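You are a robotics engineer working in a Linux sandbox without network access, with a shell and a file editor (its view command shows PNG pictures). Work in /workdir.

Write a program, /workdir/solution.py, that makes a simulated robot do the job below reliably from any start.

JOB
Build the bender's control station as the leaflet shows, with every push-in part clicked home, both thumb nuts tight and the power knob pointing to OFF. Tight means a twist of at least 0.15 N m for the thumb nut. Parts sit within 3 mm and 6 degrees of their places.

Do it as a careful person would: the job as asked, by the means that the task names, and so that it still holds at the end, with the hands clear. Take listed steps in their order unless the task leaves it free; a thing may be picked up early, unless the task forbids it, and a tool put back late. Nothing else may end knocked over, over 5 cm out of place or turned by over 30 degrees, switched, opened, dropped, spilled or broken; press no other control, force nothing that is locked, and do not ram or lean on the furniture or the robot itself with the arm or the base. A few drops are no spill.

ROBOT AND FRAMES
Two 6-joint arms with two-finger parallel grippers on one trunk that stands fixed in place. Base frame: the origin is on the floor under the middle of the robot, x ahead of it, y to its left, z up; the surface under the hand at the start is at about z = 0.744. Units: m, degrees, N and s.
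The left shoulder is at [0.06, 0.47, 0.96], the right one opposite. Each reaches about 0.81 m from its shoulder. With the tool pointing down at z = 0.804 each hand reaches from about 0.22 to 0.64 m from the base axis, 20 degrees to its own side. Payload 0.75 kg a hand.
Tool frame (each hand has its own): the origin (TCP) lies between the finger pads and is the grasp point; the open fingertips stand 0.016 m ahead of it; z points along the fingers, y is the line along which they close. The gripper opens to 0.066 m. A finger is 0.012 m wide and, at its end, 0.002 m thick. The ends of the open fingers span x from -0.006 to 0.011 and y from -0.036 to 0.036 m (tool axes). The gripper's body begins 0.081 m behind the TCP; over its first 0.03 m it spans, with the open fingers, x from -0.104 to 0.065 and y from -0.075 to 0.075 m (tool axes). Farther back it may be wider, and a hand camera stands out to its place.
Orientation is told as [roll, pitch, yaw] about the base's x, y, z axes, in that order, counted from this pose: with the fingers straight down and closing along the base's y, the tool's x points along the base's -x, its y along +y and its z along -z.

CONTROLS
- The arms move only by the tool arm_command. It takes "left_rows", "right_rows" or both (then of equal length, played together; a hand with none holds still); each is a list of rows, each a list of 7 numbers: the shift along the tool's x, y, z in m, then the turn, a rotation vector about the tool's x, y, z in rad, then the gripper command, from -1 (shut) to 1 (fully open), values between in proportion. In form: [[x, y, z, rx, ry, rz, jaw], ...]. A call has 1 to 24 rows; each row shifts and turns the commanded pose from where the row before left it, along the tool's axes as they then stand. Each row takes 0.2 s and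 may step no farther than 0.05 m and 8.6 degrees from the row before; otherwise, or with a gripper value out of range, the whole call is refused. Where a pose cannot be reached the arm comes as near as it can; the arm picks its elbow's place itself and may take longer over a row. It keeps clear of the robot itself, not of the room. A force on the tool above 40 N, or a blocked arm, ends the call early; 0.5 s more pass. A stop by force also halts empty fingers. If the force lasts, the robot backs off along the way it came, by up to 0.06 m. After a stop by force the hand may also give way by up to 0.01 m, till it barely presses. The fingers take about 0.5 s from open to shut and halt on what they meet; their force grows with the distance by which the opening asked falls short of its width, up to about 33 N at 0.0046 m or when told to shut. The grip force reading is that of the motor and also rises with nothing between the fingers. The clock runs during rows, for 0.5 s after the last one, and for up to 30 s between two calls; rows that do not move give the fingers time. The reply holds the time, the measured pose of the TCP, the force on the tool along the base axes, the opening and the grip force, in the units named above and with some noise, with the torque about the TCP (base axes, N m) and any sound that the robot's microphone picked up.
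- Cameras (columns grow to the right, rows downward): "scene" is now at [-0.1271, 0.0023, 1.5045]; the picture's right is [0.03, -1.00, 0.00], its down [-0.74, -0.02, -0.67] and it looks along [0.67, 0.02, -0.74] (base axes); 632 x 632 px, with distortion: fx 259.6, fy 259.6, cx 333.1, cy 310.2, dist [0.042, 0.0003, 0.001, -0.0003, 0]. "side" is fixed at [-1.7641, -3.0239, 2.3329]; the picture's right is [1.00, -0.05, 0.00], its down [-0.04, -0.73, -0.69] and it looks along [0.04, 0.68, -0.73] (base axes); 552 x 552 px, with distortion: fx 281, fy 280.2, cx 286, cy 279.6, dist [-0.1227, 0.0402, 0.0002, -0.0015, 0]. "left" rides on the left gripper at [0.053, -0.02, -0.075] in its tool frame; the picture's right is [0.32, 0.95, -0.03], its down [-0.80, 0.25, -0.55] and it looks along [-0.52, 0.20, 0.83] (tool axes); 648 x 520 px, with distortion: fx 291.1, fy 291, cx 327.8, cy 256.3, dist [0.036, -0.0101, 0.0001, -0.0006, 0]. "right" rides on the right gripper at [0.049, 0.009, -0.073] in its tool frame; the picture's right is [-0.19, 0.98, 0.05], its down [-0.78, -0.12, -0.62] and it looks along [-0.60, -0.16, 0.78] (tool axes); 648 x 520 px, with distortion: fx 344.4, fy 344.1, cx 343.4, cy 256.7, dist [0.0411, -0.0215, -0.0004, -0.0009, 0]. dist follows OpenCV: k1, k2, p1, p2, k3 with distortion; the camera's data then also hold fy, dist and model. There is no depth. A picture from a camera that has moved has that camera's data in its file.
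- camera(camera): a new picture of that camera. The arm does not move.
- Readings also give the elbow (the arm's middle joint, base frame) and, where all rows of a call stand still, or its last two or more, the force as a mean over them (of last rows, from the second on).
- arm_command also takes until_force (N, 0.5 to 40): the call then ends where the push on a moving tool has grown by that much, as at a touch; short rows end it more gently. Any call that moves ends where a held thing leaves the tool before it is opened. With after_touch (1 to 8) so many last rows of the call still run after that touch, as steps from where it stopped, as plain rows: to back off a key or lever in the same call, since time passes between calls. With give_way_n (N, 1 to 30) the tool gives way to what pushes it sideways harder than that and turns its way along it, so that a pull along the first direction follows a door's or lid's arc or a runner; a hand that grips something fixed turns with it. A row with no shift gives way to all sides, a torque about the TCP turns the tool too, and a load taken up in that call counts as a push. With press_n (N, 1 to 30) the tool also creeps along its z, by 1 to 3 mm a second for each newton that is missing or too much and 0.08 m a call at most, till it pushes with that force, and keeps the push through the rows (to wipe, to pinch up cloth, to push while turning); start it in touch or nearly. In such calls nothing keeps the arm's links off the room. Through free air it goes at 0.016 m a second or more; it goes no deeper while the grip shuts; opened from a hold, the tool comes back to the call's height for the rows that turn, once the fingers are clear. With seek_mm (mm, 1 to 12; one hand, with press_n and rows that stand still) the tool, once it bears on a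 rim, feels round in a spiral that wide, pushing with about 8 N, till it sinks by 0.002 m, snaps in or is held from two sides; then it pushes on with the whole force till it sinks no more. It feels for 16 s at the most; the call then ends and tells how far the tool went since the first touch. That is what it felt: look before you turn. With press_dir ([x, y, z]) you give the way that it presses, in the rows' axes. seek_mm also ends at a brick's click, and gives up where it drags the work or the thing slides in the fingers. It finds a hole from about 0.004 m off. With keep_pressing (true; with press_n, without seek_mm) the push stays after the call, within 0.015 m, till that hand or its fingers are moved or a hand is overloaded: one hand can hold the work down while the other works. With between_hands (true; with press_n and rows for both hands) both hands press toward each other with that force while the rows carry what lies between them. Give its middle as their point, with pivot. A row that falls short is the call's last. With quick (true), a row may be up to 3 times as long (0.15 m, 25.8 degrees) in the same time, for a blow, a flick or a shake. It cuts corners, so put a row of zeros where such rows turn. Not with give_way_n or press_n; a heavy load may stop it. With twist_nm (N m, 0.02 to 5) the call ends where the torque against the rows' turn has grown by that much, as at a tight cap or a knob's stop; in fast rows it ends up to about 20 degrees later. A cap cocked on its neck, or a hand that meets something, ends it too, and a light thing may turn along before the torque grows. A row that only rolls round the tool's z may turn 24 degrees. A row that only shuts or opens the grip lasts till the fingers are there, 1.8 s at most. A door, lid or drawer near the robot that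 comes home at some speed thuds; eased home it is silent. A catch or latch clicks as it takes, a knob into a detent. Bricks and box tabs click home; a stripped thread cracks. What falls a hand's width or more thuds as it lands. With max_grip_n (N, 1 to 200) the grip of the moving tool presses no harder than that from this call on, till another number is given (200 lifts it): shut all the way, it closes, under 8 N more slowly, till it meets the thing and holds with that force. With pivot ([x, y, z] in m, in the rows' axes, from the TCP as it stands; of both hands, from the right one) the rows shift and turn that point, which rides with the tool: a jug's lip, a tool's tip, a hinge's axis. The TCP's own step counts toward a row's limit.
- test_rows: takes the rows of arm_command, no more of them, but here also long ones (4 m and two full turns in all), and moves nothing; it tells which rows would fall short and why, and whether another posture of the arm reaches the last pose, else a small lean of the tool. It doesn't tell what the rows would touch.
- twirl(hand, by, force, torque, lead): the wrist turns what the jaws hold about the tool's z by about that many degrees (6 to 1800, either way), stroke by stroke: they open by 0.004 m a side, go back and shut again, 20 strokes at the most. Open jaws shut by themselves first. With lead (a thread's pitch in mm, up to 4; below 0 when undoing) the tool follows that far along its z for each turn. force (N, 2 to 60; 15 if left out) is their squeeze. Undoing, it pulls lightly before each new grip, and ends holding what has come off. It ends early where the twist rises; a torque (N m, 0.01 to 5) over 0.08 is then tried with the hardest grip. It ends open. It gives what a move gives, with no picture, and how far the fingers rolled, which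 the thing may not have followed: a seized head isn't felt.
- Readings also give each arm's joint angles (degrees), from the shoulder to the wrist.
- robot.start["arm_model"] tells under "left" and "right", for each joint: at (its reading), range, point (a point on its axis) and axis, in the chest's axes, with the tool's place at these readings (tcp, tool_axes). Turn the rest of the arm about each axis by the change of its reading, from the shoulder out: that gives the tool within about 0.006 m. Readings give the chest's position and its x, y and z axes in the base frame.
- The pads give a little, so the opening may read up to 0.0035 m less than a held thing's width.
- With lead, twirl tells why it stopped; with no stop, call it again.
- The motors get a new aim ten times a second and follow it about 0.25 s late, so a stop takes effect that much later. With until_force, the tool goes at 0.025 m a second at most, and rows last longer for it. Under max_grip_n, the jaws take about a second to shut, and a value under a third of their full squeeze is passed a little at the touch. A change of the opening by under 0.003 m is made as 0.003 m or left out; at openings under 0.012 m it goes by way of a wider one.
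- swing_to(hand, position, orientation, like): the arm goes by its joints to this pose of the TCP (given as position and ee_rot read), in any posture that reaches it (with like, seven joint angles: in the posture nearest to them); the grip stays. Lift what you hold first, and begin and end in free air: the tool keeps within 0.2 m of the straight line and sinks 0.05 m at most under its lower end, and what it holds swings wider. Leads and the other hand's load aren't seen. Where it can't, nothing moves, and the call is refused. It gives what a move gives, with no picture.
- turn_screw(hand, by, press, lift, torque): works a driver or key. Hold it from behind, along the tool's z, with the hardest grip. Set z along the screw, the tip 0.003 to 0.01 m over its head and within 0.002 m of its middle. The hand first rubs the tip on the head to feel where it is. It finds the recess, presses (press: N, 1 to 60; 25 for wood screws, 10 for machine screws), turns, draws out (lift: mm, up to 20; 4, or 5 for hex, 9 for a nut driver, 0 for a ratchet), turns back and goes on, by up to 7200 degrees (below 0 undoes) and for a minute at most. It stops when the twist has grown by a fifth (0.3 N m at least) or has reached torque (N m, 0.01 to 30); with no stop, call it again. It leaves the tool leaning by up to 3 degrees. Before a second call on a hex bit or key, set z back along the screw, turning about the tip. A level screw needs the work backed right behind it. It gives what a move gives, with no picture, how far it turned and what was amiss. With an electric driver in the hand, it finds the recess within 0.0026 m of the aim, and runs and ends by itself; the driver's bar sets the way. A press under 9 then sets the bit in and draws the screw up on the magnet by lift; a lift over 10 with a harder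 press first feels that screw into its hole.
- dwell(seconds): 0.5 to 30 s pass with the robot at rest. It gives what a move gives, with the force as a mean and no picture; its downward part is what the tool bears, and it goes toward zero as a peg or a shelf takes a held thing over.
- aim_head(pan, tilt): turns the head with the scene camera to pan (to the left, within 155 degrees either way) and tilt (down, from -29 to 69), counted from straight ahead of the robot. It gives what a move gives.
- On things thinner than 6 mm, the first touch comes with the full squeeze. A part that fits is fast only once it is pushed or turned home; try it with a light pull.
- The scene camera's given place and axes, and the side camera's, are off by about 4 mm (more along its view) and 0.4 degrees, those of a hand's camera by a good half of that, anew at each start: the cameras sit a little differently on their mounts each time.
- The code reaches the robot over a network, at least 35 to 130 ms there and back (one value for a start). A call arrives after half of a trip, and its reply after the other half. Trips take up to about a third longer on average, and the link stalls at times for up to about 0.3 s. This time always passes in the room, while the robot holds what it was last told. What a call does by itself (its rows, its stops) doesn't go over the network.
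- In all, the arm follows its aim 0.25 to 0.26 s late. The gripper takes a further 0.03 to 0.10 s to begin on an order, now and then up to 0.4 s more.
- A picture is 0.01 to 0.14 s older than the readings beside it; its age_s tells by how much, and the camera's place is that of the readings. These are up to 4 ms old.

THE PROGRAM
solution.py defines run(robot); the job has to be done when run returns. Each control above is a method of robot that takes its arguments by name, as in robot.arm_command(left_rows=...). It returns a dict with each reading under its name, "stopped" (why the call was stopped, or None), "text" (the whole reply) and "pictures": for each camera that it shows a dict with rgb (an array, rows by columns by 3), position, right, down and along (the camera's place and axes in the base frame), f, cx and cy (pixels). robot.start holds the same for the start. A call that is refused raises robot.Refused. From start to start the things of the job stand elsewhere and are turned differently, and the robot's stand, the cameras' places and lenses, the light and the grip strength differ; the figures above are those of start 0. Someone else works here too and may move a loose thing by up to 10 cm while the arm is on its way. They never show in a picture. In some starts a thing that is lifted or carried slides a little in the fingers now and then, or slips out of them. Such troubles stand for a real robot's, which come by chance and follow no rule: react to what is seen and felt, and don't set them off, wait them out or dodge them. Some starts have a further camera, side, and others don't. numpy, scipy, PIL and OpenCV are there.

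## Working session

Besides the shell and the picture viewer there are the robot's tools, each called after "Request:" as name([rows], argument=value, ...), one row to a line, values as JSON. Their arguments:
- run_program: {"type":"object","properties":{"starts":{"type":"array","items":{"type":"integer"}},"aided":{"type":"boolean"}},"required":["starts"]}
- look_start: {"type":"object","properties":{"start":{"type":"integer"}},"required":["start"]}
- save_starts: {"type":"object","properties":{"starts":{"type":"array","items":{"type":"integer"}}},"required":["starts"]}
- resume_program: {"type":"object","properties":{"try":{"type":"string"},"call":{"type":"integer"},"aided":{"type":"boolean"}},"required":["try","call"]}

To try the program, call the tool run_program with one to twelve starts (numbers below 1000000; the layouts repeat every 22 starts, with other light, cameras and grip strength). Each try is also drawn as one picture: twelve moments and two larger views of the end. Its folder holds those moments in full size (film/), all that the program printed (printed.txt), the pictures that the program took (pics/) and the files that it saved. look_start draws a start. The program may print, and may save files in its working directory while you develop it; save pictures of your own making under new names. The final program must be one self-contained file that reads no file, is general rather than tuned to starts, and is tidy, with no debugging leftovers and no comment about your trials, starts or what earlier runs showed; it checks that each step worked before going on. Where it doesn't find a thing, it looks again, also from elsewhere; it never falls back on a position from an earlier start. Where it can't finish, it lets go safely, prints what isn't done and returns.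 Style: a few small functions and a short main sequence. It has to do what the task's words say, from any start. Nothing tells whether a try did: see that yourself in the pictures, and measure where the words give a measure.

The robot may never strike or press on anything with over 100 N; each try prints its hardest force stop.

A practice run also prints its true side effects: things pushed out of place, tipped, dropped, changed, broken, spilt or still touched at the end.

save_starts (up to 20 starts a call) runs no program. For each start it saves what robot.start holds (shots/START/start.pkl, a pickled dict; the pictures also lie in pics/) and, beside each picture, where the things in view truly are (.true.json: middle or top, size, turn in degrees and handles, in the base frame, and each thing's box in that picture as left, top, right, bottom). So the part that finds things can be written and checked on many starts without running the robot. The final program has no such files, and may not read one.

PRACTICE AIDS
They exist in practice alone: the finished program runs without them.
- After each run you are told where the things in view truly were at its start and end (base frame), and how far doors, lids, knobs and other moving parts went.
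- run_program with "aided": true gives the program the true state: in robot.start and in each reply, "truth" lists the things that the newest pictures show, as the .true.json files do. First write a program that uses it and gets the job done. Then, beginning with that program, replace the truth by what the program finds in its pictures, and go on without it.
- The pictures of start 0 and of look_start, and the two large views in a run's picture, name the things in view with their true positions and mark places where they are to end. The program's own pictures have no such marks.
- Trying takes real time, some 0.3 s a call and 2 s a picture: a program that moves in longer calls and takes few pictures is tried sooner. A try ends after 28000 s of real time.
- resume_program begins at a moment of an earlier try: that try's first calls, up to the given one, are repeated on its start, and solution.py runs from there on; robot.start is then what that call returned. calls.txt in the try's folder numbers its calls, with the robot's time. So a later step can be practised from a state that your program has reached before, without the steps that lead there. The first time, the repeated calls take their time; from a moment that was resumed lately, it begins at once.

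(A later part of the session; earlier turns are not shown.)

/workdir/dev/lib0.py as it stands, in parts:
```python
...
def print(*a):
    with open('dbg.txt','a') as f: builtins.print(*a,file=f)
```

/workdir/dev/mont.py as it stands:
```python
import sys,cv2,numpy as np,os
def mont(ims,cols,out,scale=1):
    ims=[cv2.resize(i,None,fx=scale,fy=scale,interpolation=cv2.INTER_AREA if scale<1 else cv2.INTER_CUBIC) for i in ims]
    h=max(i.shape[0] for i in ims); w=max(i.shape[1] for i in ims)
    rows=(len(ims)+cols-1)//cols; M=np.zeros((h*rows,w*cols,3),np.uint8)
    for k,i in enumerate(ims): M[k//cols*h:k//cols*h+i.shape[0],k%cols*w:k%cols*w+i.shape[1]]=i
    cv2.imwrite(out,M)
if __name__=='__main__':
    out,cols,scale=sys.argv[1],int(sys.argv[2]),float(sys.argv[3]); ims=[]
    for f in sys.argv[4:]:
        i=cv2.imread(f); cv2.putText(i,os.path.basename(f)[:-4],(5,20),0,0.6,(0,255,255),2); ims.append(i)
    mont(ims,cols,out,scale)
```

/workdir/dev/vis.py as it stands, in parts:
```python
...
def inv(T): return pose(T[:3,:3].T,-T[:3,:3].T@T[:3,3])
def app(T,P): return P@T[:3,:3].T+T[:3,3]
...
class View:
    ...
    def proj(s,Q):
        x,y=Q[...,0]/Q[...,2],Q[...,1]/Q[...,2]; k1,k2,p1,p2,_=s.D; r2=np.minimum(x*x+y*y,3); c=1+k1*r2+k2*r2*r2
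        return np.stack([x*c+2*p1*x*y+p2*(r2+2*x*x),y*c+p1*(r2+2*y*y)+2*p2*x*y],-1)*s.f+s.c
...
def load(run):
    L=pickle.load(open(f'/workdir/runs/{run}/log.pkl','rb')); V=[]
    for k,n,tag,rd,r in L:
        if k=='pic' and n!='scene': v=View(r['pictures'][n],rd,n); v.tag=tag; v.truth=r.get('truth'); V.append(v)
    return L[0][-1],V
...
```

View /workdir/v/a.png

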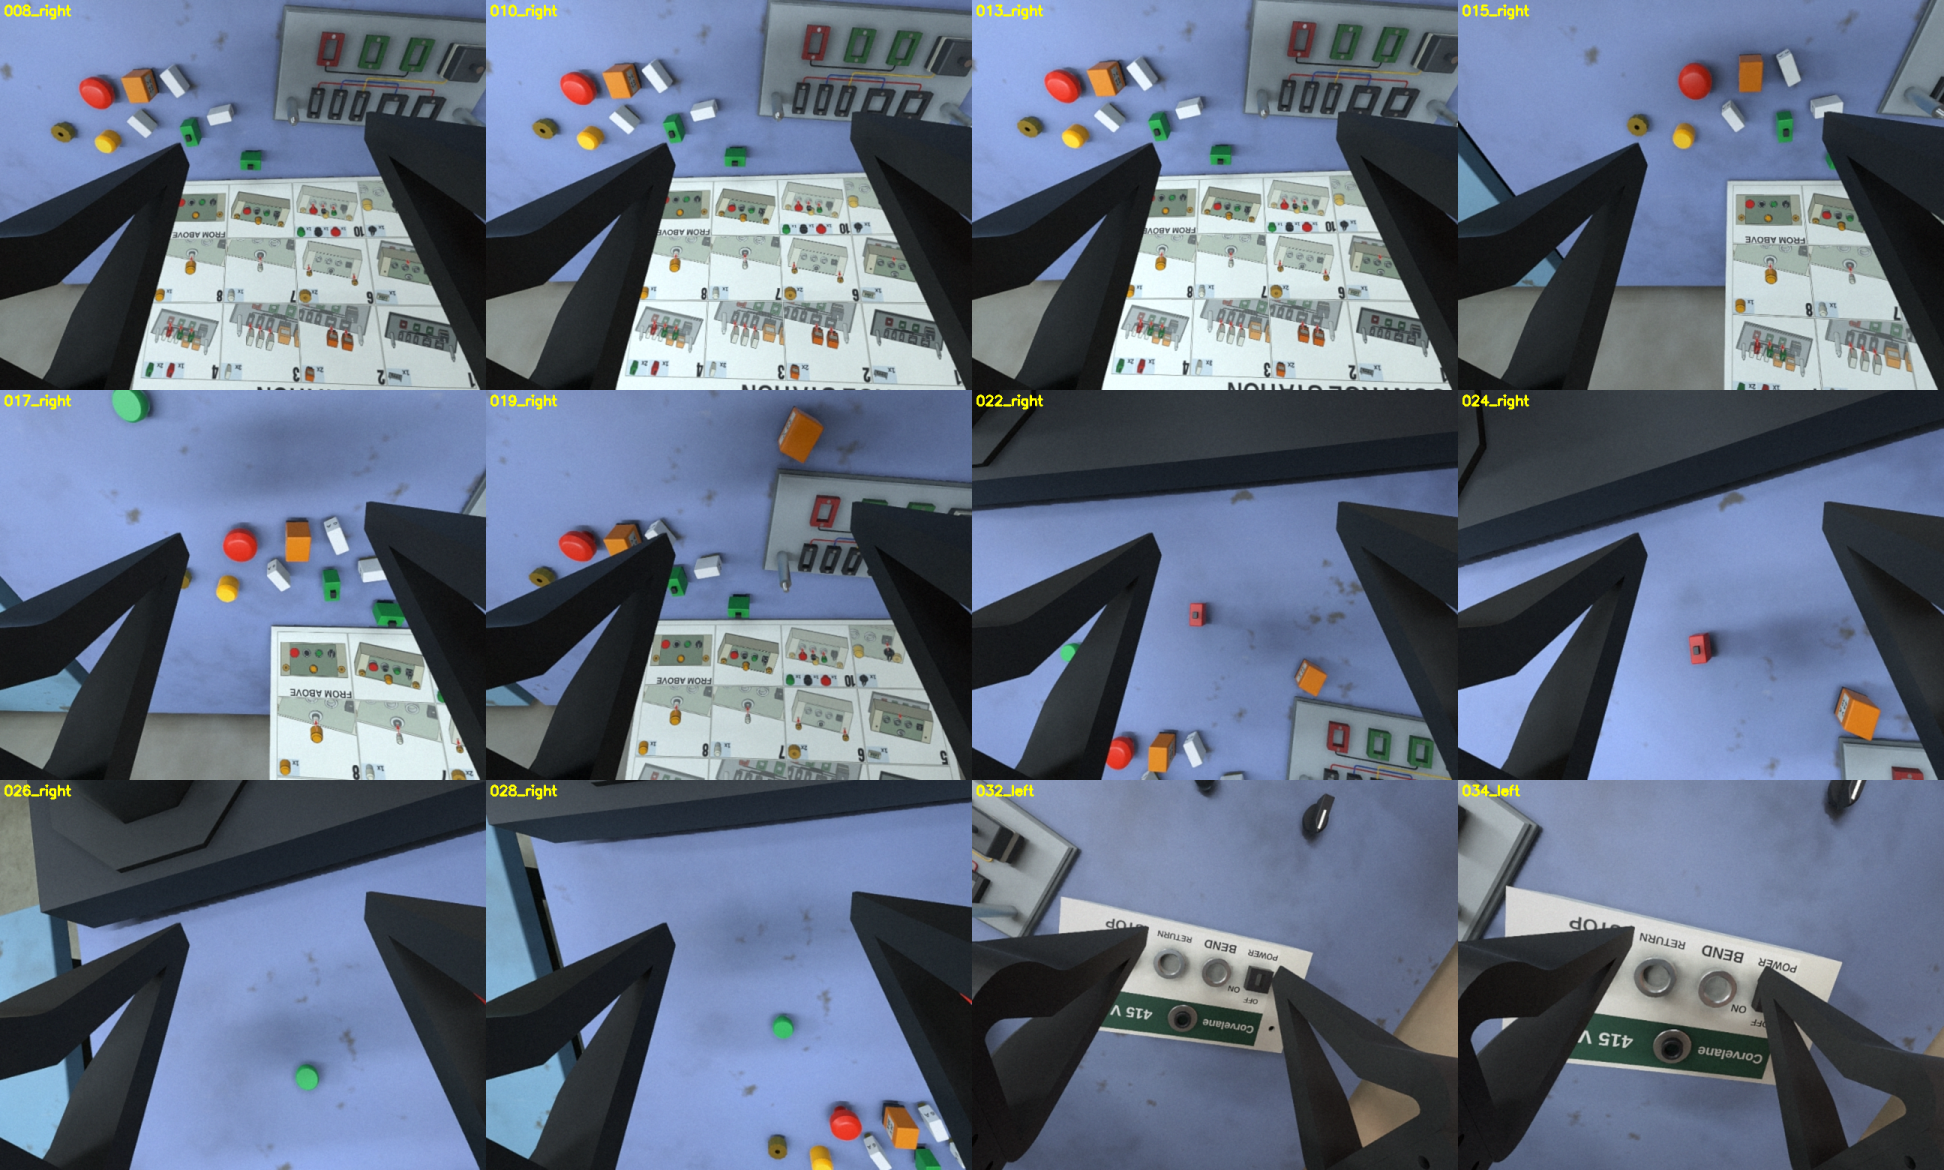

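View /workdir/v/b.png

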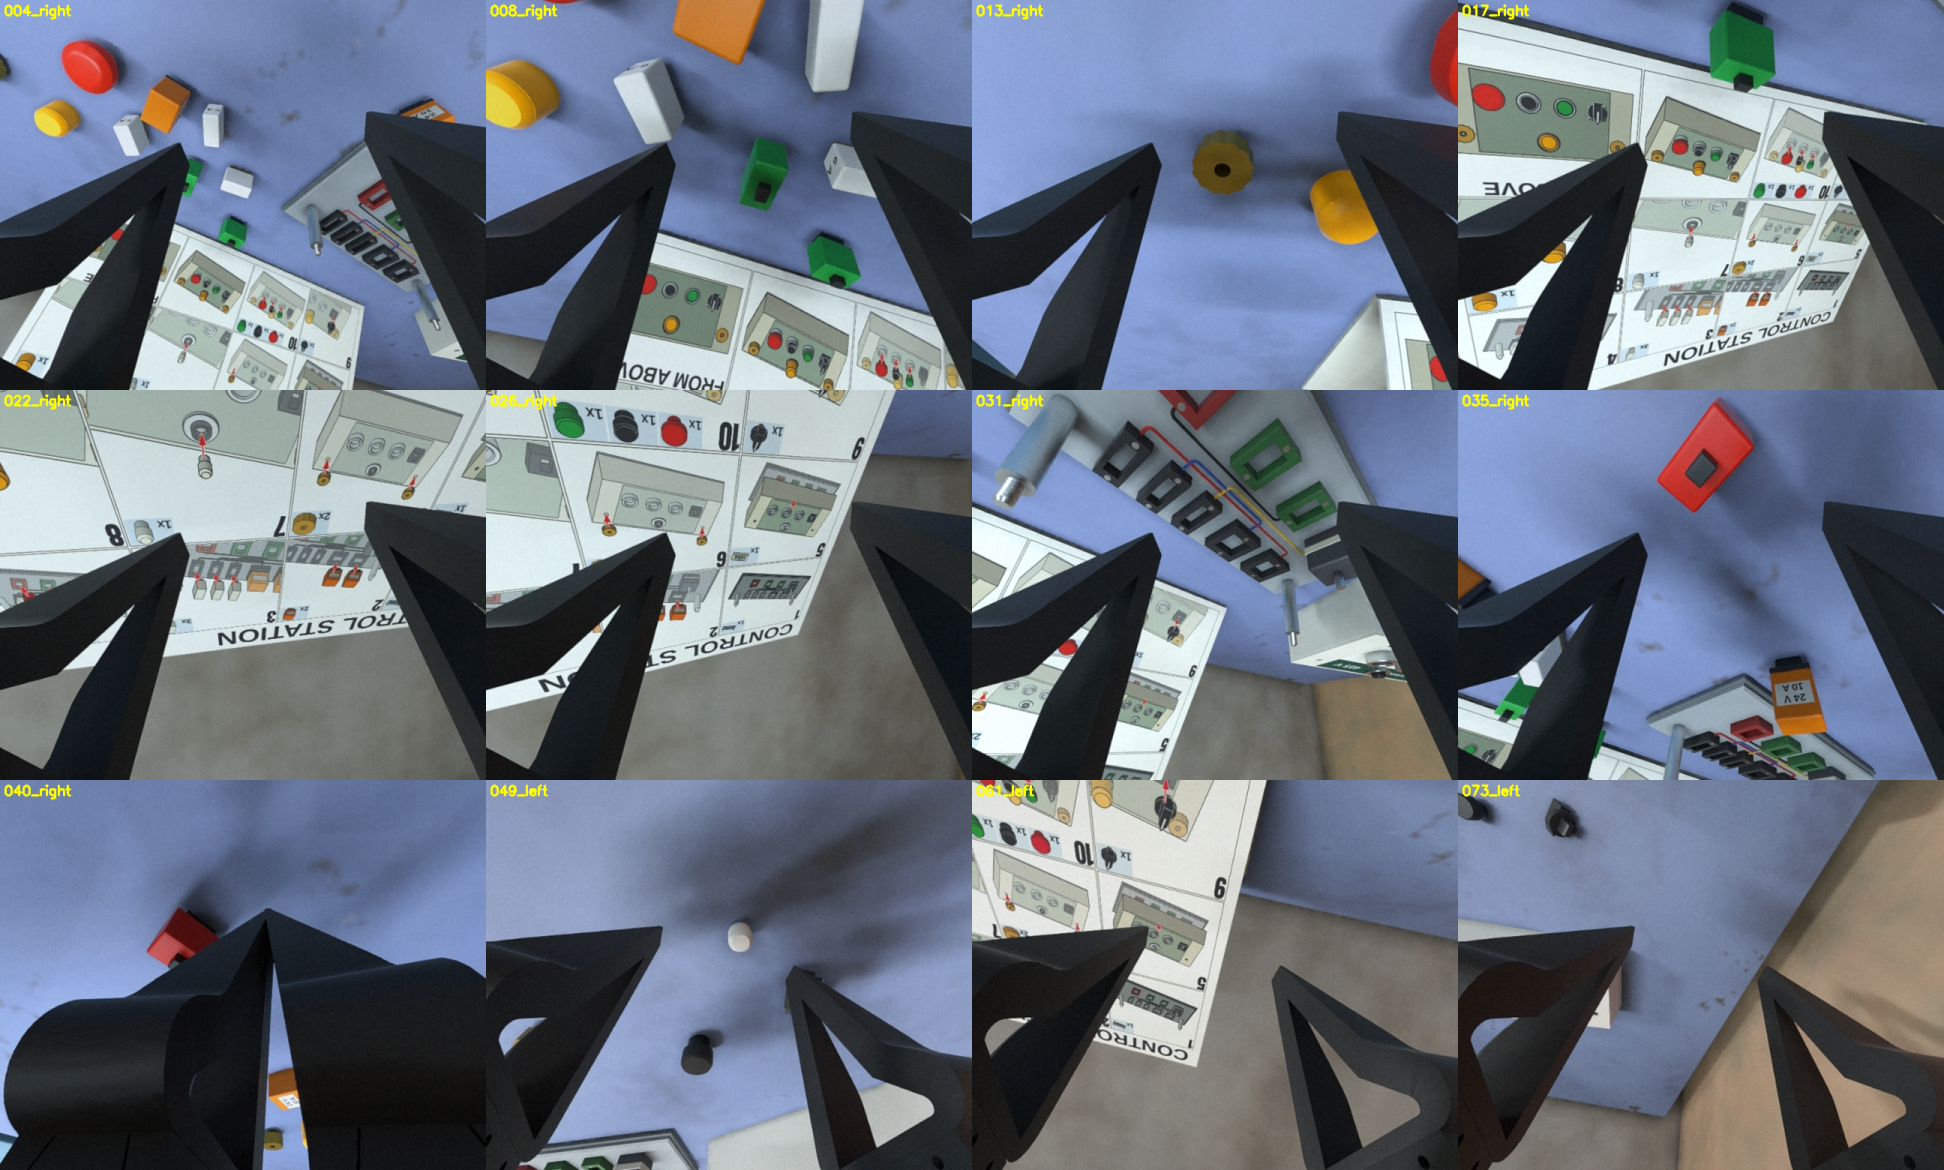

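```bash
cd /workdir; cat > /tmp/f.py <<'E'
import sys; sys.path.insert(0,'dev')
from vis import *
from mont import mont
ims=[]
for s in (0,5,9):
    st=pickle.load(open(f'shots/{s}/start.pkl','rb'))
    for n in('left','right'):
        v=View(st['pictures'][n],st,n); im=(255*(v.rgb[...,::-1]/255.)**.5).astype(np.uint8).copy()
        print(s,n,v.mount[:3,3],v.f,v.w)
        for g in(1,-1):
            for P in([-6,33,16],[6,33,16],[0,33,0],[0,33,-30]):
                u=v.proj(app(inv(v.mount),np.array(P)*[1,g,1.])); cv2.circle(im,tuple(u.round().astype(int).tolist()),2,(0,0,255),-1)
        ims.append(im)
mont(ims,3,'v/a.png')
E
OMP_NUM_THREADS=1 python3 /tmp/f.py
```

```text
0 left [ 52.656  -20.4828 -75.1992] [291.1 291. ] 65.9
0 right [ 48.9792   9.9145 -71.2862] [344.4 344.1] 65.9
5 left [ 46.9804 -15.5077 -69.816 ] [285.9 285.4] 66.0
5 right [ 54.0268  11.7472 -67.4074] [284.1 284.4] 66.0
9 left [ 45.8607 -15.0791 -68.9225] [340.2 340. ] 65.9
9 right [ 55.0648  17.8506 -71.2081] [341.8 342.2] 65.9
```

View /workdir/v/a.png

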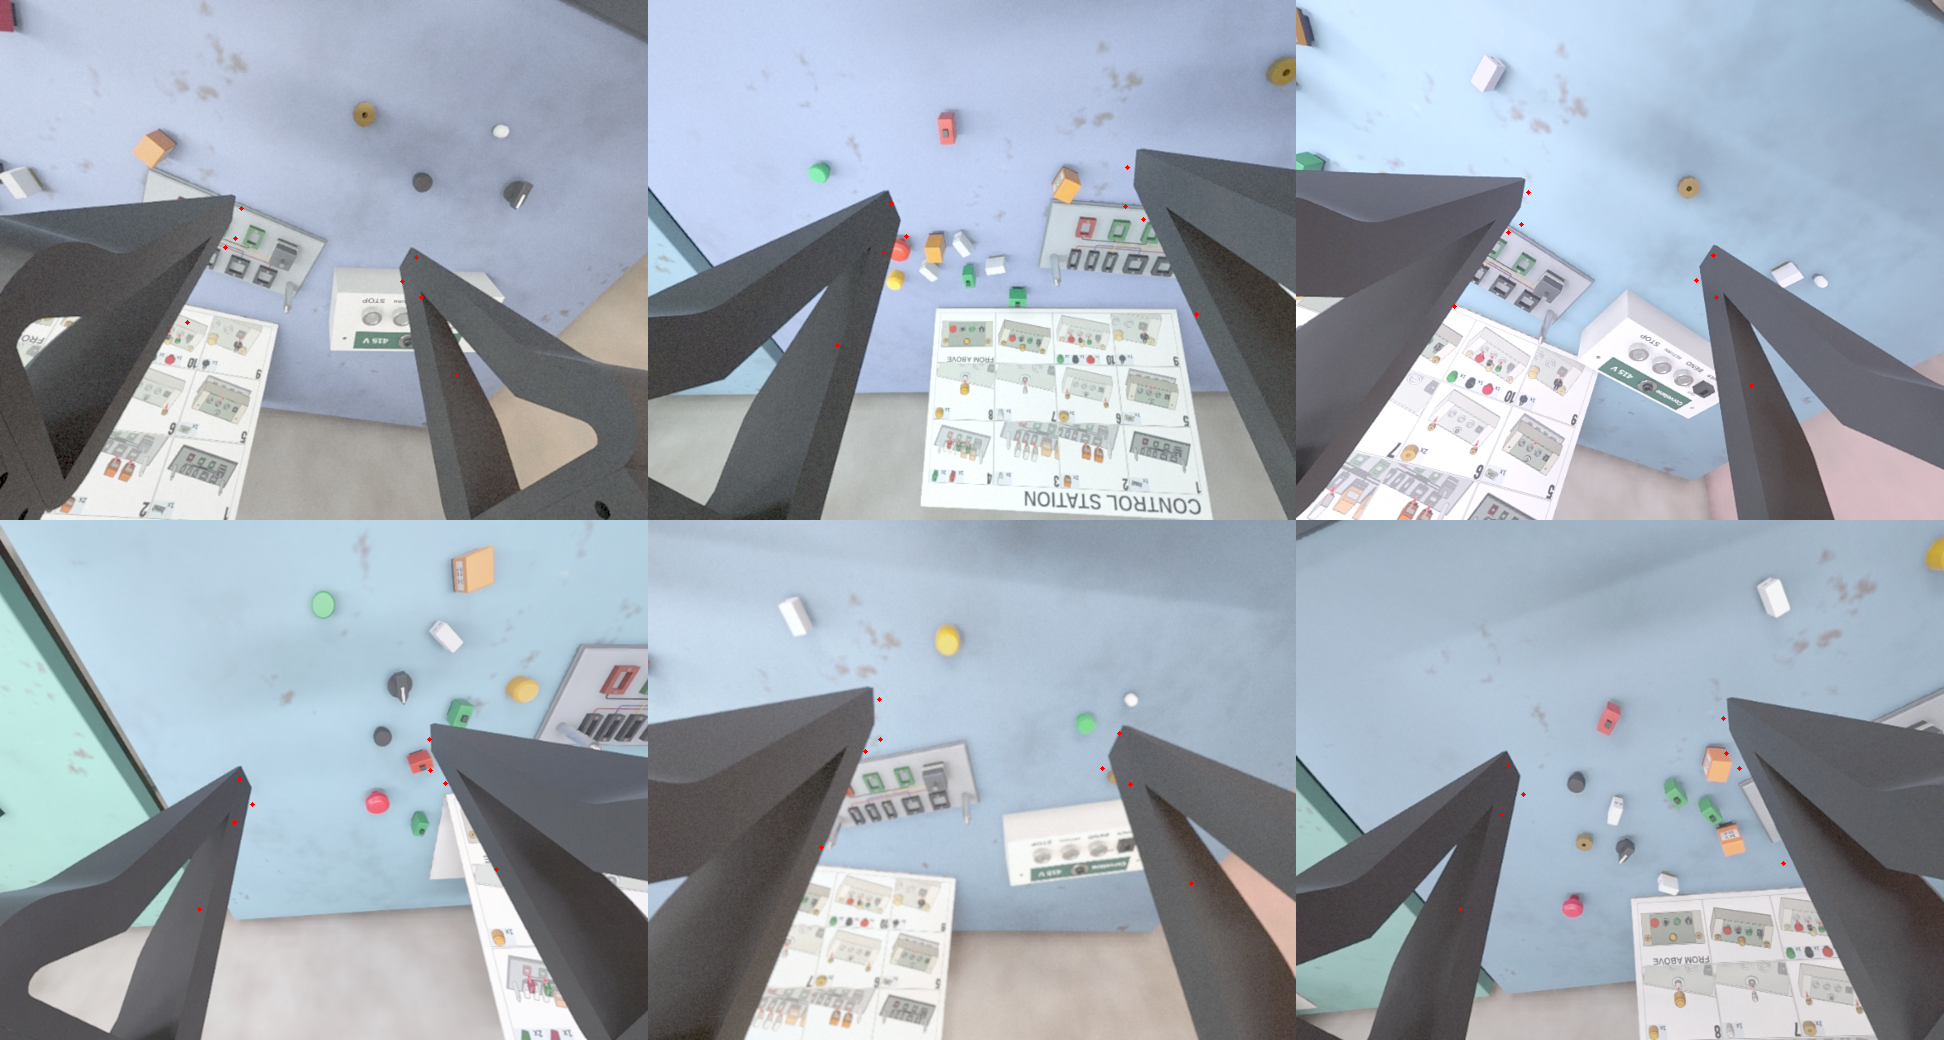

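Request:
save_starts(starts=[22,23,24,25,26,27,28,29,30,31,32,33,34,35,36,37,38,39,40,41])

```text
shots/22: start.pkl, pics/000_scene.true.json, pics/000_right.true.json, pics/000_left.true.json, pics/000_side.true.json
shots/23: start.pkl, pics/000_scene.true.json, pics/000_right.true.json, pics/000_left.true.json, pics/000_side.true.json
shots/24: start.pkl, pics/000_scene.true.json, pics/000_right.true.json, pics/000_left.true.json, pics/000_side.true.json
shots/25: start.pkl, pics/000_scene.true.json, pics/000_right.true.json, pics/000_left.true.json, pics/000_side.true.json
shots/26: start.pkl, pics/000_scene.true.json, pics/000_right.true.json, pics/000_left.true.json, pics/000_side.true.json
shots/27: start.pkl, pics/000_scene.true.json, pics/000_right.true.json, pics/000_left.true.json, pics/000_side.true.json
shots/28: start.pkl, pics/000_scene.true.json, pics/000_right.true.json, pics/000_left.true.json, pics/000_side.true.json
shots/29: start.pkl, pics/000_scene.true.json, pics/000_right.true.json, pics/000_left.true.json, pics/000_side.true.json
shots/30: start.pkl, pics/000_scene.true.json, pics/000_right.true.json, pics/000_left.true.json, pics/000_side.true.json
shots/31: start.pkl, pics/000_scene.true.json, pics/000_right.true.json, pics/000_left.true.json, pics/000_side.true.json
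shots/32: start.pkl, pics/000_scene.true.json, pics/000_right.true.json, pics/000_left.true.json, pics/000_side.true.json
shots/33: start.pkl, pics/000_scene.true.json, pics/000_right.true.json, pics/000_left.true.json, pics/000_side.true.json
shots/34: start.pkl, pics/000_scene.true.json, pics/000_right.true.json, pics/000_left.true.json, pics/000_side.true.json
shots/35: start.pkl, pics/000_scene.true.json, pics/000_right.true.json, pics/000_left.true.json, pics/000_side.true.json
shots/36: start.pkl, pics/000_scene.true.json, pics/000_right.true.json, pics/000_left.true.json, pics/000_side.true.json
shots/37: start.pkl, pics/000_scene.true.json, pics/000_right.true.json, pics/000_left.true.json, pics/000_side.true.json
shots/38: start.pkl, pics/000_scene.true.json, pics/000_right.true.json, pics/000_left.true.json, pics/000_side.true.json
shots/39: start.pkl, pics/000_scene.true.json, pics/000_right.true.json, pics/000_left.true.json, pics/000_side.true.json
shots/40: start.pkl, pics/000_scene.true.json, pics/000_right.true.json, pics/000_left.true.json, pics/000_side.true.json
shots/41: start.pkl, pics/000_scene.true.json, pics/000_right.true.json, pics/000_left.true.json, pics/000_side.true.json
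```

```bash
cd /workdir; cat > dev/truth.py <<'E'
import json,glob,numpy as np
def truth(s):
    out=[]
    for f in sorted(glob.glob(f'/workdir/shots/{s}/pics/*.true.json')):
        for t in json.load(open(f))['things']:
            if 'centre' in t and not any(o['name']==t['name'] and o['centre']==t['centre'] for o in out): out.append(t)
    return out
E
python3 - <<'E'
import sys; sys.path.insert(0,'dev')
from truth import *
for s in (0,22):
    print(s)
    for t in sorted(truth(s),key=lambda t:t['name']): print('  ',t['name'],t['centre'],t['yaw'],t['tilt'])
names=set()
for s in range(42):
    T=truth(s); names|={t['name'] for t in T}
    b=[t for t in T if t['name'].endswith('n base')][0]; c=[t for t in T if t['name'].endswith('cover')][0]
    print(s,len(T),b['centre'][:2],b['yaw'],b['size'][0],c['centre'][:2],c['yaw'],[(t['name'],t['tilt']) for t in T if t['tilt']>0])
print(names)
E
```

```text
0
   black button cap [0.373, 0.239, 0.756] -118.0 0
   control station base [0.535, 0.02, 0.782] -100.0 0
   control station cover [0.572, 0.31, 0.781] -77.0 0
   fuse carrier [0.555, -0.175, 0.761] -172.0 0
   fuse carrier [0.51, -0.219, 0.761] -66.0 0
   fuse carrier [0.557, -0.279, 0.761] -58.0 0
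   green button cap [0.388, -0.387, 0.756] -99.0 0
   green contact block [0.575, -0.219, 0.764] 93.0 0
   green contact block [0.626, -0.146, 0.764] -6.0 0
   lamp lens [0.583, -0.344, 0.757] -76.0 0
   pilot bulb [0.292, 0.3, 0.755] -44.0 0
   plug-in relay [0.423, -0.074, 0.766] 150.0 0
   plug-in relay [0.51, -0.259, 0.766] 177.0 0
   power knob [0.352, 0.365, 0.76] -80.0 0
   red contact block [0.343, -0.209, 0.764] -94.0 0
   stop button cap [0.515, -0.318, 0.761] -78.0 0
22
   black button cap [0.373, 0.239, 0.756] -118.0 0
   control station base [0.535, 0.02, 0.782] -100.0 0
   control station cover [0.572, 0.31, 0.781] -77.0 0
   fuse carrier [0.555, -0.175, 0.761] -172.0 0
   fuse carrier [0.51, -0.219, 0.761] -66.0 0
   fuse carrier [0.557, -0.279, 0.761] -58.0 0
   green button cap [0.388, -0.387, 0.756] -99.0 0
   green contact block [0.575, -0.219, 0.764] 93.0 0
   green contact block [0.626, -0.146, 0.764] -6.0 0
   lamp lens [0.583, -0.344, 0.757] -76.0 0
   pilot bulb [0.292, 0.3, 0.755] -44.0 0
   plug-in relay [0.423, -0.074, 0.766] 150.0 0
   plug-in relay [0.51, -0.259, 0.766] 177.0 0
   power knob [0.352, 0.365, 0.76] -80.0 0
   red contact block [0.343, -0.209, 0.764] -94.0 0
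   stop button cap [0.515, -0.318, 0.761] -78.0 0
0 16 [0.535, 0.02] -100.0 0.246 [0.572, 0.31] -77.0 []
1 16 [0.448, 0.147] -79.0 0.259 [0.508, 0.462] -87.0 []
2 16 [0.515, -0.081] -113.0 0.258 [0.707, 0.171] -99.0 []
3 16 [0.526, 0.007] -73.0 0.252 [0.602, 0.304] -112.0 []
4 16 [0.472, 0.18] -69.0 0.249 [0.583, 0.371] -83.0 []
5 16 [0.574, -0.019] -105.0 0.233 [0.629, 0.256] -104.0 []
6 16 [0.455, -0.076] -108.0 0.232 [0.666, 0.202] -97.0 []
7 16 [0.473, -0.016] -52.0 0.233 [0.613, 0.245] -80.0 []
8 16 [0.423, 0.071] -107.0 0.235 [0.568, 0.329] -79.0 []
9 16 [0.561, 0.054] -73.0 0.234 [0.645, 0.352] -77.0 []
10 16 [0.493, 0.076] -85.0 0.229 [0.64, 0.391] -72.0 []
11 16 [0.512, 0.067] -71.0 0.223 [0.556, 0.345] -103.0 []
12 16 [0.528, 0.019] -62.0 0.247 [0.622, 0.376] -88.0 []
13 16 [0.559, -0.007] -88.0 0.229 [0.61, 0.307] -98.0 []
14 16 [0.533, -0.057] -81.0 0.257 [0.608, 0.261] -89.0 []
15 16 [0.479, -0.065] -96.0 0.237 [0.629, 0.202] -77.0 []
16 16 [0.481, 0.053] -65.0 0.227 [0.684, 0.351] -98.0 []
17 16 [0.48, 0.094] -85.0 0.245 [0.59, 0.438] -72.0 []
18 16 [0.439, 0.15] -85.0 0.247 [0.615, 0.465] -85.0 []
19 16 [0.455, 0.08] -94.0 0.235 [0.581, 0.386] -100.0 []
20 16 [0.476, -0.05] -64.0 0.256 [0.618, 0.311] -87.0 []
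21 16 [0.501, 0.07] -75.0 0.234 [0.546, 0.424] -87.0 []
22 16 [0.535, 0.02] -100.0 0.246 [0.572, 0.31] -77.0 []
23 16 [0.448, 0.147] -79.0 0.259 [0.508, 0.462] -87.0 []
24 16 [0.515, -0.081] -113.0 0.258 [0.707, 0.171] -99.0 []
25 16 [0.526, 0.007] -73.0 0.252 [0.602, 0.304] -112.0 []
26 16 [0.472, 0.18] -69.0 0.249 [0.583, 0.371] -83.0 []
27 16 [0.574, -0.019] -105.0 0.233 [0.629, 0.256] -104.0 []
28 16 [0.455, -0.076] -108.0 0.232 [0.666, 0.202] -97.0 []
29 16 [0.473, -0.016] -52.0 0.233 [0.613, 0.244] -80.0 []
30 16 [0.423, 0.071] -107.0 0.235 [0.568, 0.329] -79.0 []
31 16 [0.561, 0.054] -73.0 0.234 [0.645, 0.352] -77.0 []
32 16 [0.493, 0.076] -85.0 0.229 [0.64, 0.391] -72.0 []
33 16 [0.512, 0.067] -71.0 0.223 [0.556, 0.345] -103.0 []
34 16 [0.528, 0.019] -62.0 0.247 [0.622, 0.376] -88.0 []
35 16 [0.559, -0.007] -88.0 0.229 [0.61, 0.307] -98.0 []
36 16 [0.533, -0.057] -81.0 0.257 [0.608, 0.261] -89.0 []
37 16 [0.479, -0.065] -96.0 0.237 [0.629, 0.202] -77.0 []
38 16 [0.481, 0.053] -65.0 0.227 [0.684, 0.351] -98.0 []
39 16 [0.48, 0.094] -85.0 0.245 [0.59, 0.438] -72.0 []
40 16 [0.439, 0.15] -85.0 0.247 [0.615, 0.465] -85.0 []
41 16 [0.455, 0.08] -94.0 0.235 [0.581, 0.386] -100.0 []
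{'power knob', 'lamp lens', 'thumb nut', 'stop button cap', 'fuse carrier', 'red contact block', 'pilot bulb', 'control station cover', 'black button cap', 'green contact block', 'plug-in relay', 'control station base', 'green button cap'}
```

```bash
cd /workdir; cat > dev/fing.py <<'E'
from vis import *
from mont import mont
from scipy.optimize import least_squares
import scipy.sparse as sp
Vs=[]
for s in range(42):
    st=pickle.load(open(f'/workdir/shots/{s}/start.pkl','rb'))
    for n in('left','right'):
        v=View(st['pictures'][n],st,n); v.g=cv2.GaussianBlur(np.sqrt(v.rgb.astype(np.float32).mean(2)+10)*22,(0,0),.7); Vs.append(v)
# polyline of the silhouette in finger frame: rear top, tip outer, tip inner -x, tip inner +x, rear inner
P0=np.array([[-17,22,-25],[-9,2,16],[-9,0,16],[3,0,16],[10,0,-25]],float)
def lines(P):
    out=[]
    for a,b,n,lo,hi in((0,1,16,0,.96),(2,3,8,.2,.8),(3,4,16,.08,1)):
        t=np.linspace(lo,hi,n)[:,None]; out.append((P[a]*(1-t)+P[b]*t,np.tile(P[b]-P[a],(n,1))))
    return np.vstack([o[0] for o in out]),np.vstack([o[1] for o in out])
def pr(v,P,d):
    X,D=lines(P); U=[];N=[]
    T=inv(v.mount)
    for g in(1,-1):
        f=lambda X:v.proj(app(T,(X+[0,v.w/2,0])*[1,g,1]-d))
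        u=f(X); t=f(X+D*.001)-u; t/=np.linalg.norm(t,axis=1,keepdims=True); U.append(u);N.append(g*np.c_[-t[:,1],t[:,0]])
    return np.vstack(U),np.vstack(N)
def meas(v,u,n,r):
    s=np.arange(-r-1,r+1.1,.5); g=(u[:,None]+s[:,None]*n[:,None]).astype(np.float32)
    p=cv2.remap(v.g,g[...,0],g[...,1],cv2.INTER_CUBIC,borderMode=cv2.BORDER_REPLICATE); G=p[:,2:]-p[:,:-2]
    b=G[:,1:-1].argmax(1)+1; i=np.arange(len(u)); a,m,c=G[i,b-1],G[i,b],G[i,b+1]
    e=s[1:-1][b]+.25*np.clip((a-c)/(a-2*m+c-1e-9),-1,1)
    return u+e[:,None]*n,(m>15)&(u[:,0]>3)&(u[:,0]<644)&(u[:,1]<516)
P=P0.copy(); D=np.zeros((len(Vs),3))
for r,c in((30,8),(20,4),(10,2),(5,1),(3,.5),(3,.4)):
    M=[]
    for v,d in zip(Vs,D): u,n=pr(v,P,d); M.append(meas(v,u,n,r))
    for it in range(4):
        A=np.eye(15)*1e-2; B=-1e-2*(P-P0).ravel(); st=[]; E=[]
        for v,d,(m,ok) in zip(Vs,D,M):
            def res(P,d): u,n=pr(v,P,d); return ((m-u)*n).sum(1)
            e=res(P,d); w=ok/(1+(e/c)**2)/c**2; E.append(e[ok])
            J=np.stack([(e-res(P,d+x))/.01 for x in np.eye(3)*.01],1); G=np.stack([(e-res(P+x.reshape(5,3),d))/.01 for x in np.eye(15)*.01],1)
            Hi=np.linalg.inv((J.T*w)@J+np.eye(3)/6); C=(J.T*w)@G; b=(J.T*w)@e-d/6
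            A+=(G.T*w)@G-C.T@Hi@C; B+=(G.T*w)@e-C.T@Hi@b; st.append((Hi,C,b))
        x=np.linalg.solve(A,B); P+=x.reshape(5,3)
        for d,(Hi,C,b) in zip(D,st): d+=Hi@(b-C@x)
    print(r,np.median(abs(np.concatenate(E))),P.round(2).tolist())
print(D.mean(0),D.std(0)); Dc=np.array([v.mount[:3,:3].T@d for v,d in zip(Vs,D)]); print(Dc.std(0),abs(Dc).max(0))
print(np.array([v.mount[:3,3] for v in Vs[::2]]).min(0),np.array([v.mount[:3,3] for v in Vs[::2]]).max(0),np.array([v.mount[:3,3] for v in Vs[1::2]]).min(0),np.array([v.mount[:3,3] for v in Vs[1::2]]).max(0))
ims=[]
for v,d in list(zip(Vs,D))[:6]:
    im=cv2.resize((255*(v.rgb[...,::-1]/255.)**.5).astype(np.uint8),None,fx=2,fy=2)
    for p in pr(v,P,d)[0]: cv2.circle(im,tuple((p*2+.5).round().astype(int).tolist()),1,(0,0,255),-1)
    ims.append(im[200:800,200:1200])
mont(ims,2,'/workdir/v/a.png')
E
cd dev; OMP_NUM_THREADS=1 python3 fing.py
```

```text
30 2.939064966805125 [[-7.72, 19.63, -31.61], [7.97, -5.02, 6.45], [-0.4, 1.24, 14.15], [-13.65, 5.15, 35.23], [9.99, -3.76, -24.03]]
20 1.1508676391639665 [[-9.61, 21.0, -30.44], [9.35, -2.85, -5.64], [-9.64, 2.67, 19.03], [-3.71, 1.21, 18.68], [-8.3, 1.93, -24.44]]
10 0.3214883591505031 [[-12.04, 24.22, -35.06], [14.52, -8.5, -2.14], [-7.14, -0.61, 14.76], [-0.27, -0.11, 21.07], [-13.44, 3.51, -15.96]]
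5 0.2302888885502044 [[-8.27, 19.35, -30.21], [3.45, 5.53, -17.25], [-7.85, -0.96, 14.95], [0.36, -0.32, 21.72], [-12.92, 3.3, -15.04]]
3 0.1909148529081528 [[-12.75, 24.91, -37.56], [9.45, -1.25, -11.58], [-8.4, -0.85, 14.97], [0.95, -0.66, 21.42], [-11.97, 2.86, -14.58]]
3 0.17990792796051852 [[-14.47, 26.81, -39.58], [22.98, -16.97, 4.25], [-8.6, -0.68, 15.42], [1.04, -0.71, 21.49], [-12.46, 2.98, -16.04]]
[-0.0074  0.1564  0.0089] [1.8633 1.8387 2.9295]
[1.6695 1.5194 3.1978] [4.5116 4.6689 7.2855]
[ 43.6607 -21.117  -75.543 ] [ 57.255   -8.8603 -68.9225] [ 45.2593   7.8765 -73.0575] [ 55.328   20.6898 -67.234 ]
```

View /workdir/v/a.png

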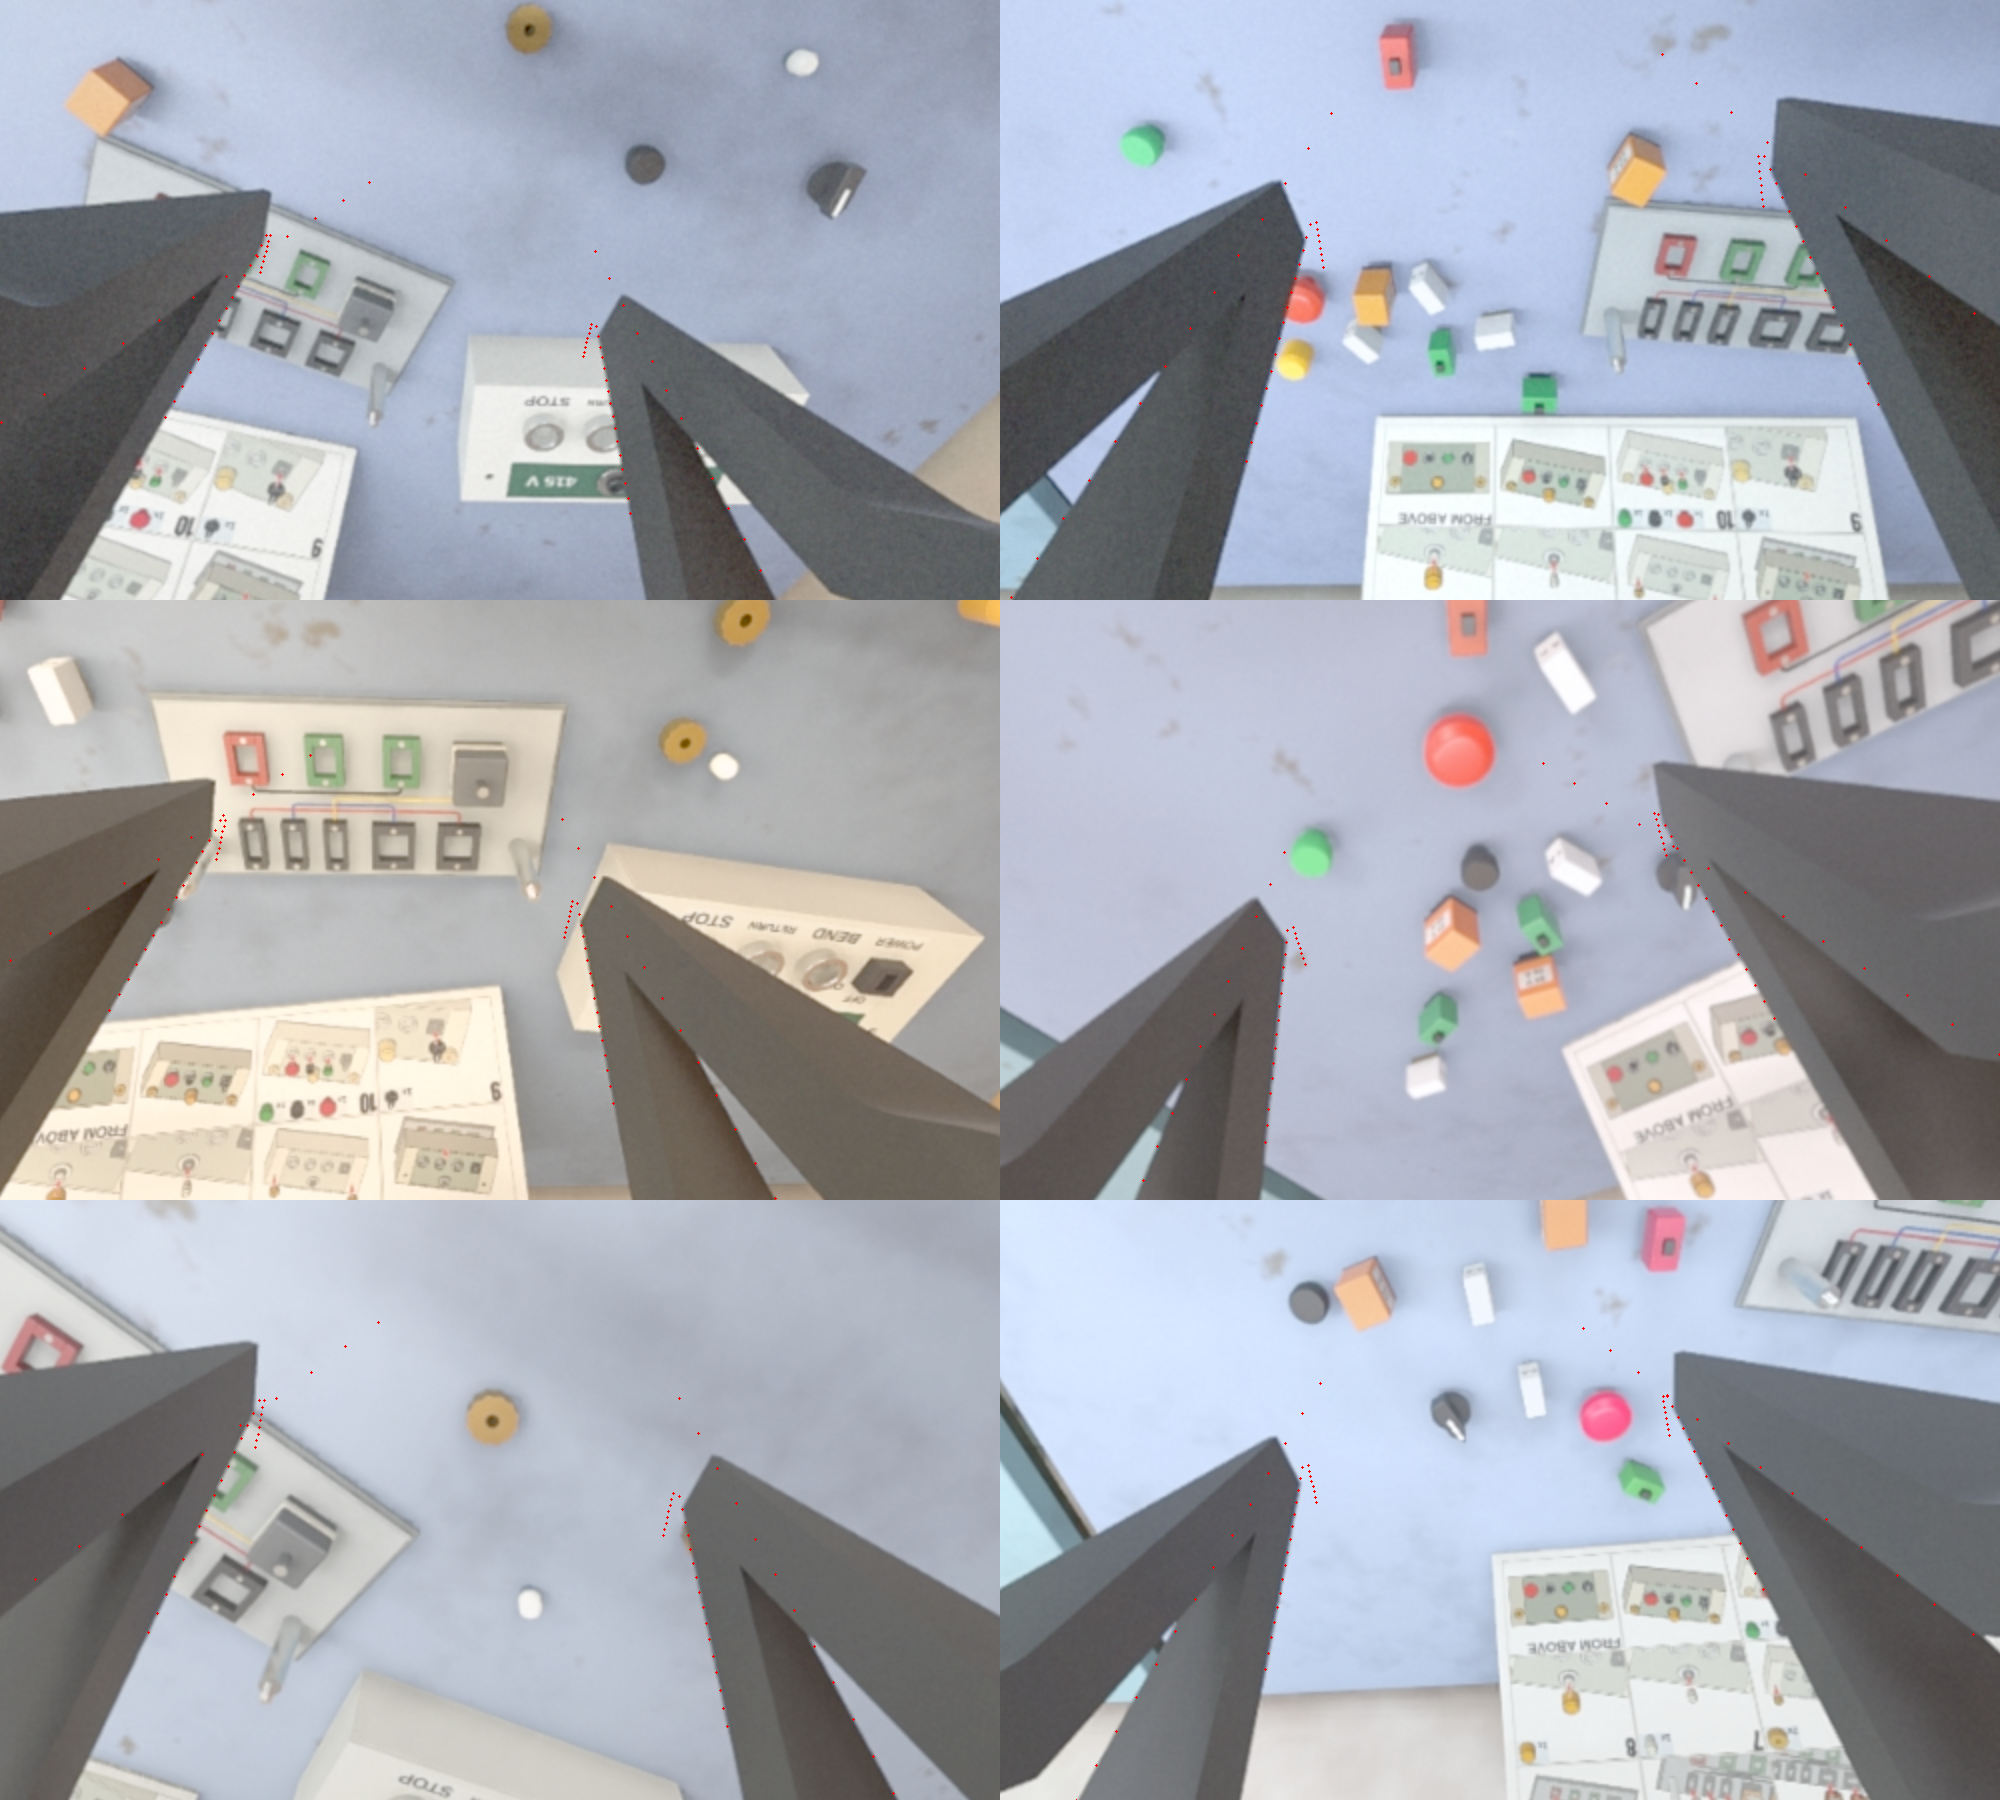

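```bash
cd /workdir/dev; sed -i 's/^P0=.*/P0=np.array([[28,22,-15],[10,2,16],[10,0,16],[-2,0,16],[-12,0,-25]],float)/; s/\[:6\]:/[:4]:/; s/A=np.eye(15)\*1e-2; B=-1e-2\*/A=np.eye(15)*.3; B=-.3*/' fing.py; OMP_NUM_THREADS=1 python3 fing.py
```

```text
30 1.0015903826505057 [[25.91, 20.48, -17.34], [7.2, 0.41, 13.18], [9.98, 0.04, 16.82], [-1.32, 0.11, 16.51], [-15.21, 3.75, -23.53]]
20 0.5363596126775592 [[21.3, 23.02, -17.37], [7.99, 1.12, 14.49], [10.01, -0.33, 15.44], [-0.37, -0.44, 15.39], [-14.47, 3.45, -23.76]]
10 0.32049529991625536 [[17.98, 25.73, -15.27], [8.68, 0.5, 14.24], [10.01, -0.69, 14.5], [0.2, -0.77, 14.5], [-13.78, 3.11, -24.05]]
5 0.2284920553044438 [[15.82, 26.69, -13.72], [9.24, 0.15, 14.09], [10.02, -0.88, 14.04], [0.52, -0.94, 14.01], [-13.34, 2.89, -24.24]]
3 0.19722202201611966 [[12.03, 28.49, -8.07], [10.65, -1.06, 12.02], [10.04, -1.24, 13.11], [1.09, -1.3, 13.04], [-12.51, 2.46, -24.54]]
3 0.18575363399637518 [[10.53, 26.34, -6.09], [11.21, -0.85, 11.23], [10.03, -1.31, 12.92], [1.19, -1.35, 12.88], [-12.37, 2.4, -24.59]]
[0.2883 0.1599 0.0355] [1.8543 2.0958 2.6075]
[2.0007 1.4254 2.9394] [4.995  3.0497 6.3897]
[ 43.6607 -21.117  -75.543 ] [ 57.255   -8.8603 -68.9225] [ 45.2593   7.8765 -73.0575] [ 55.328   20.6898 -67.234 ]
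```

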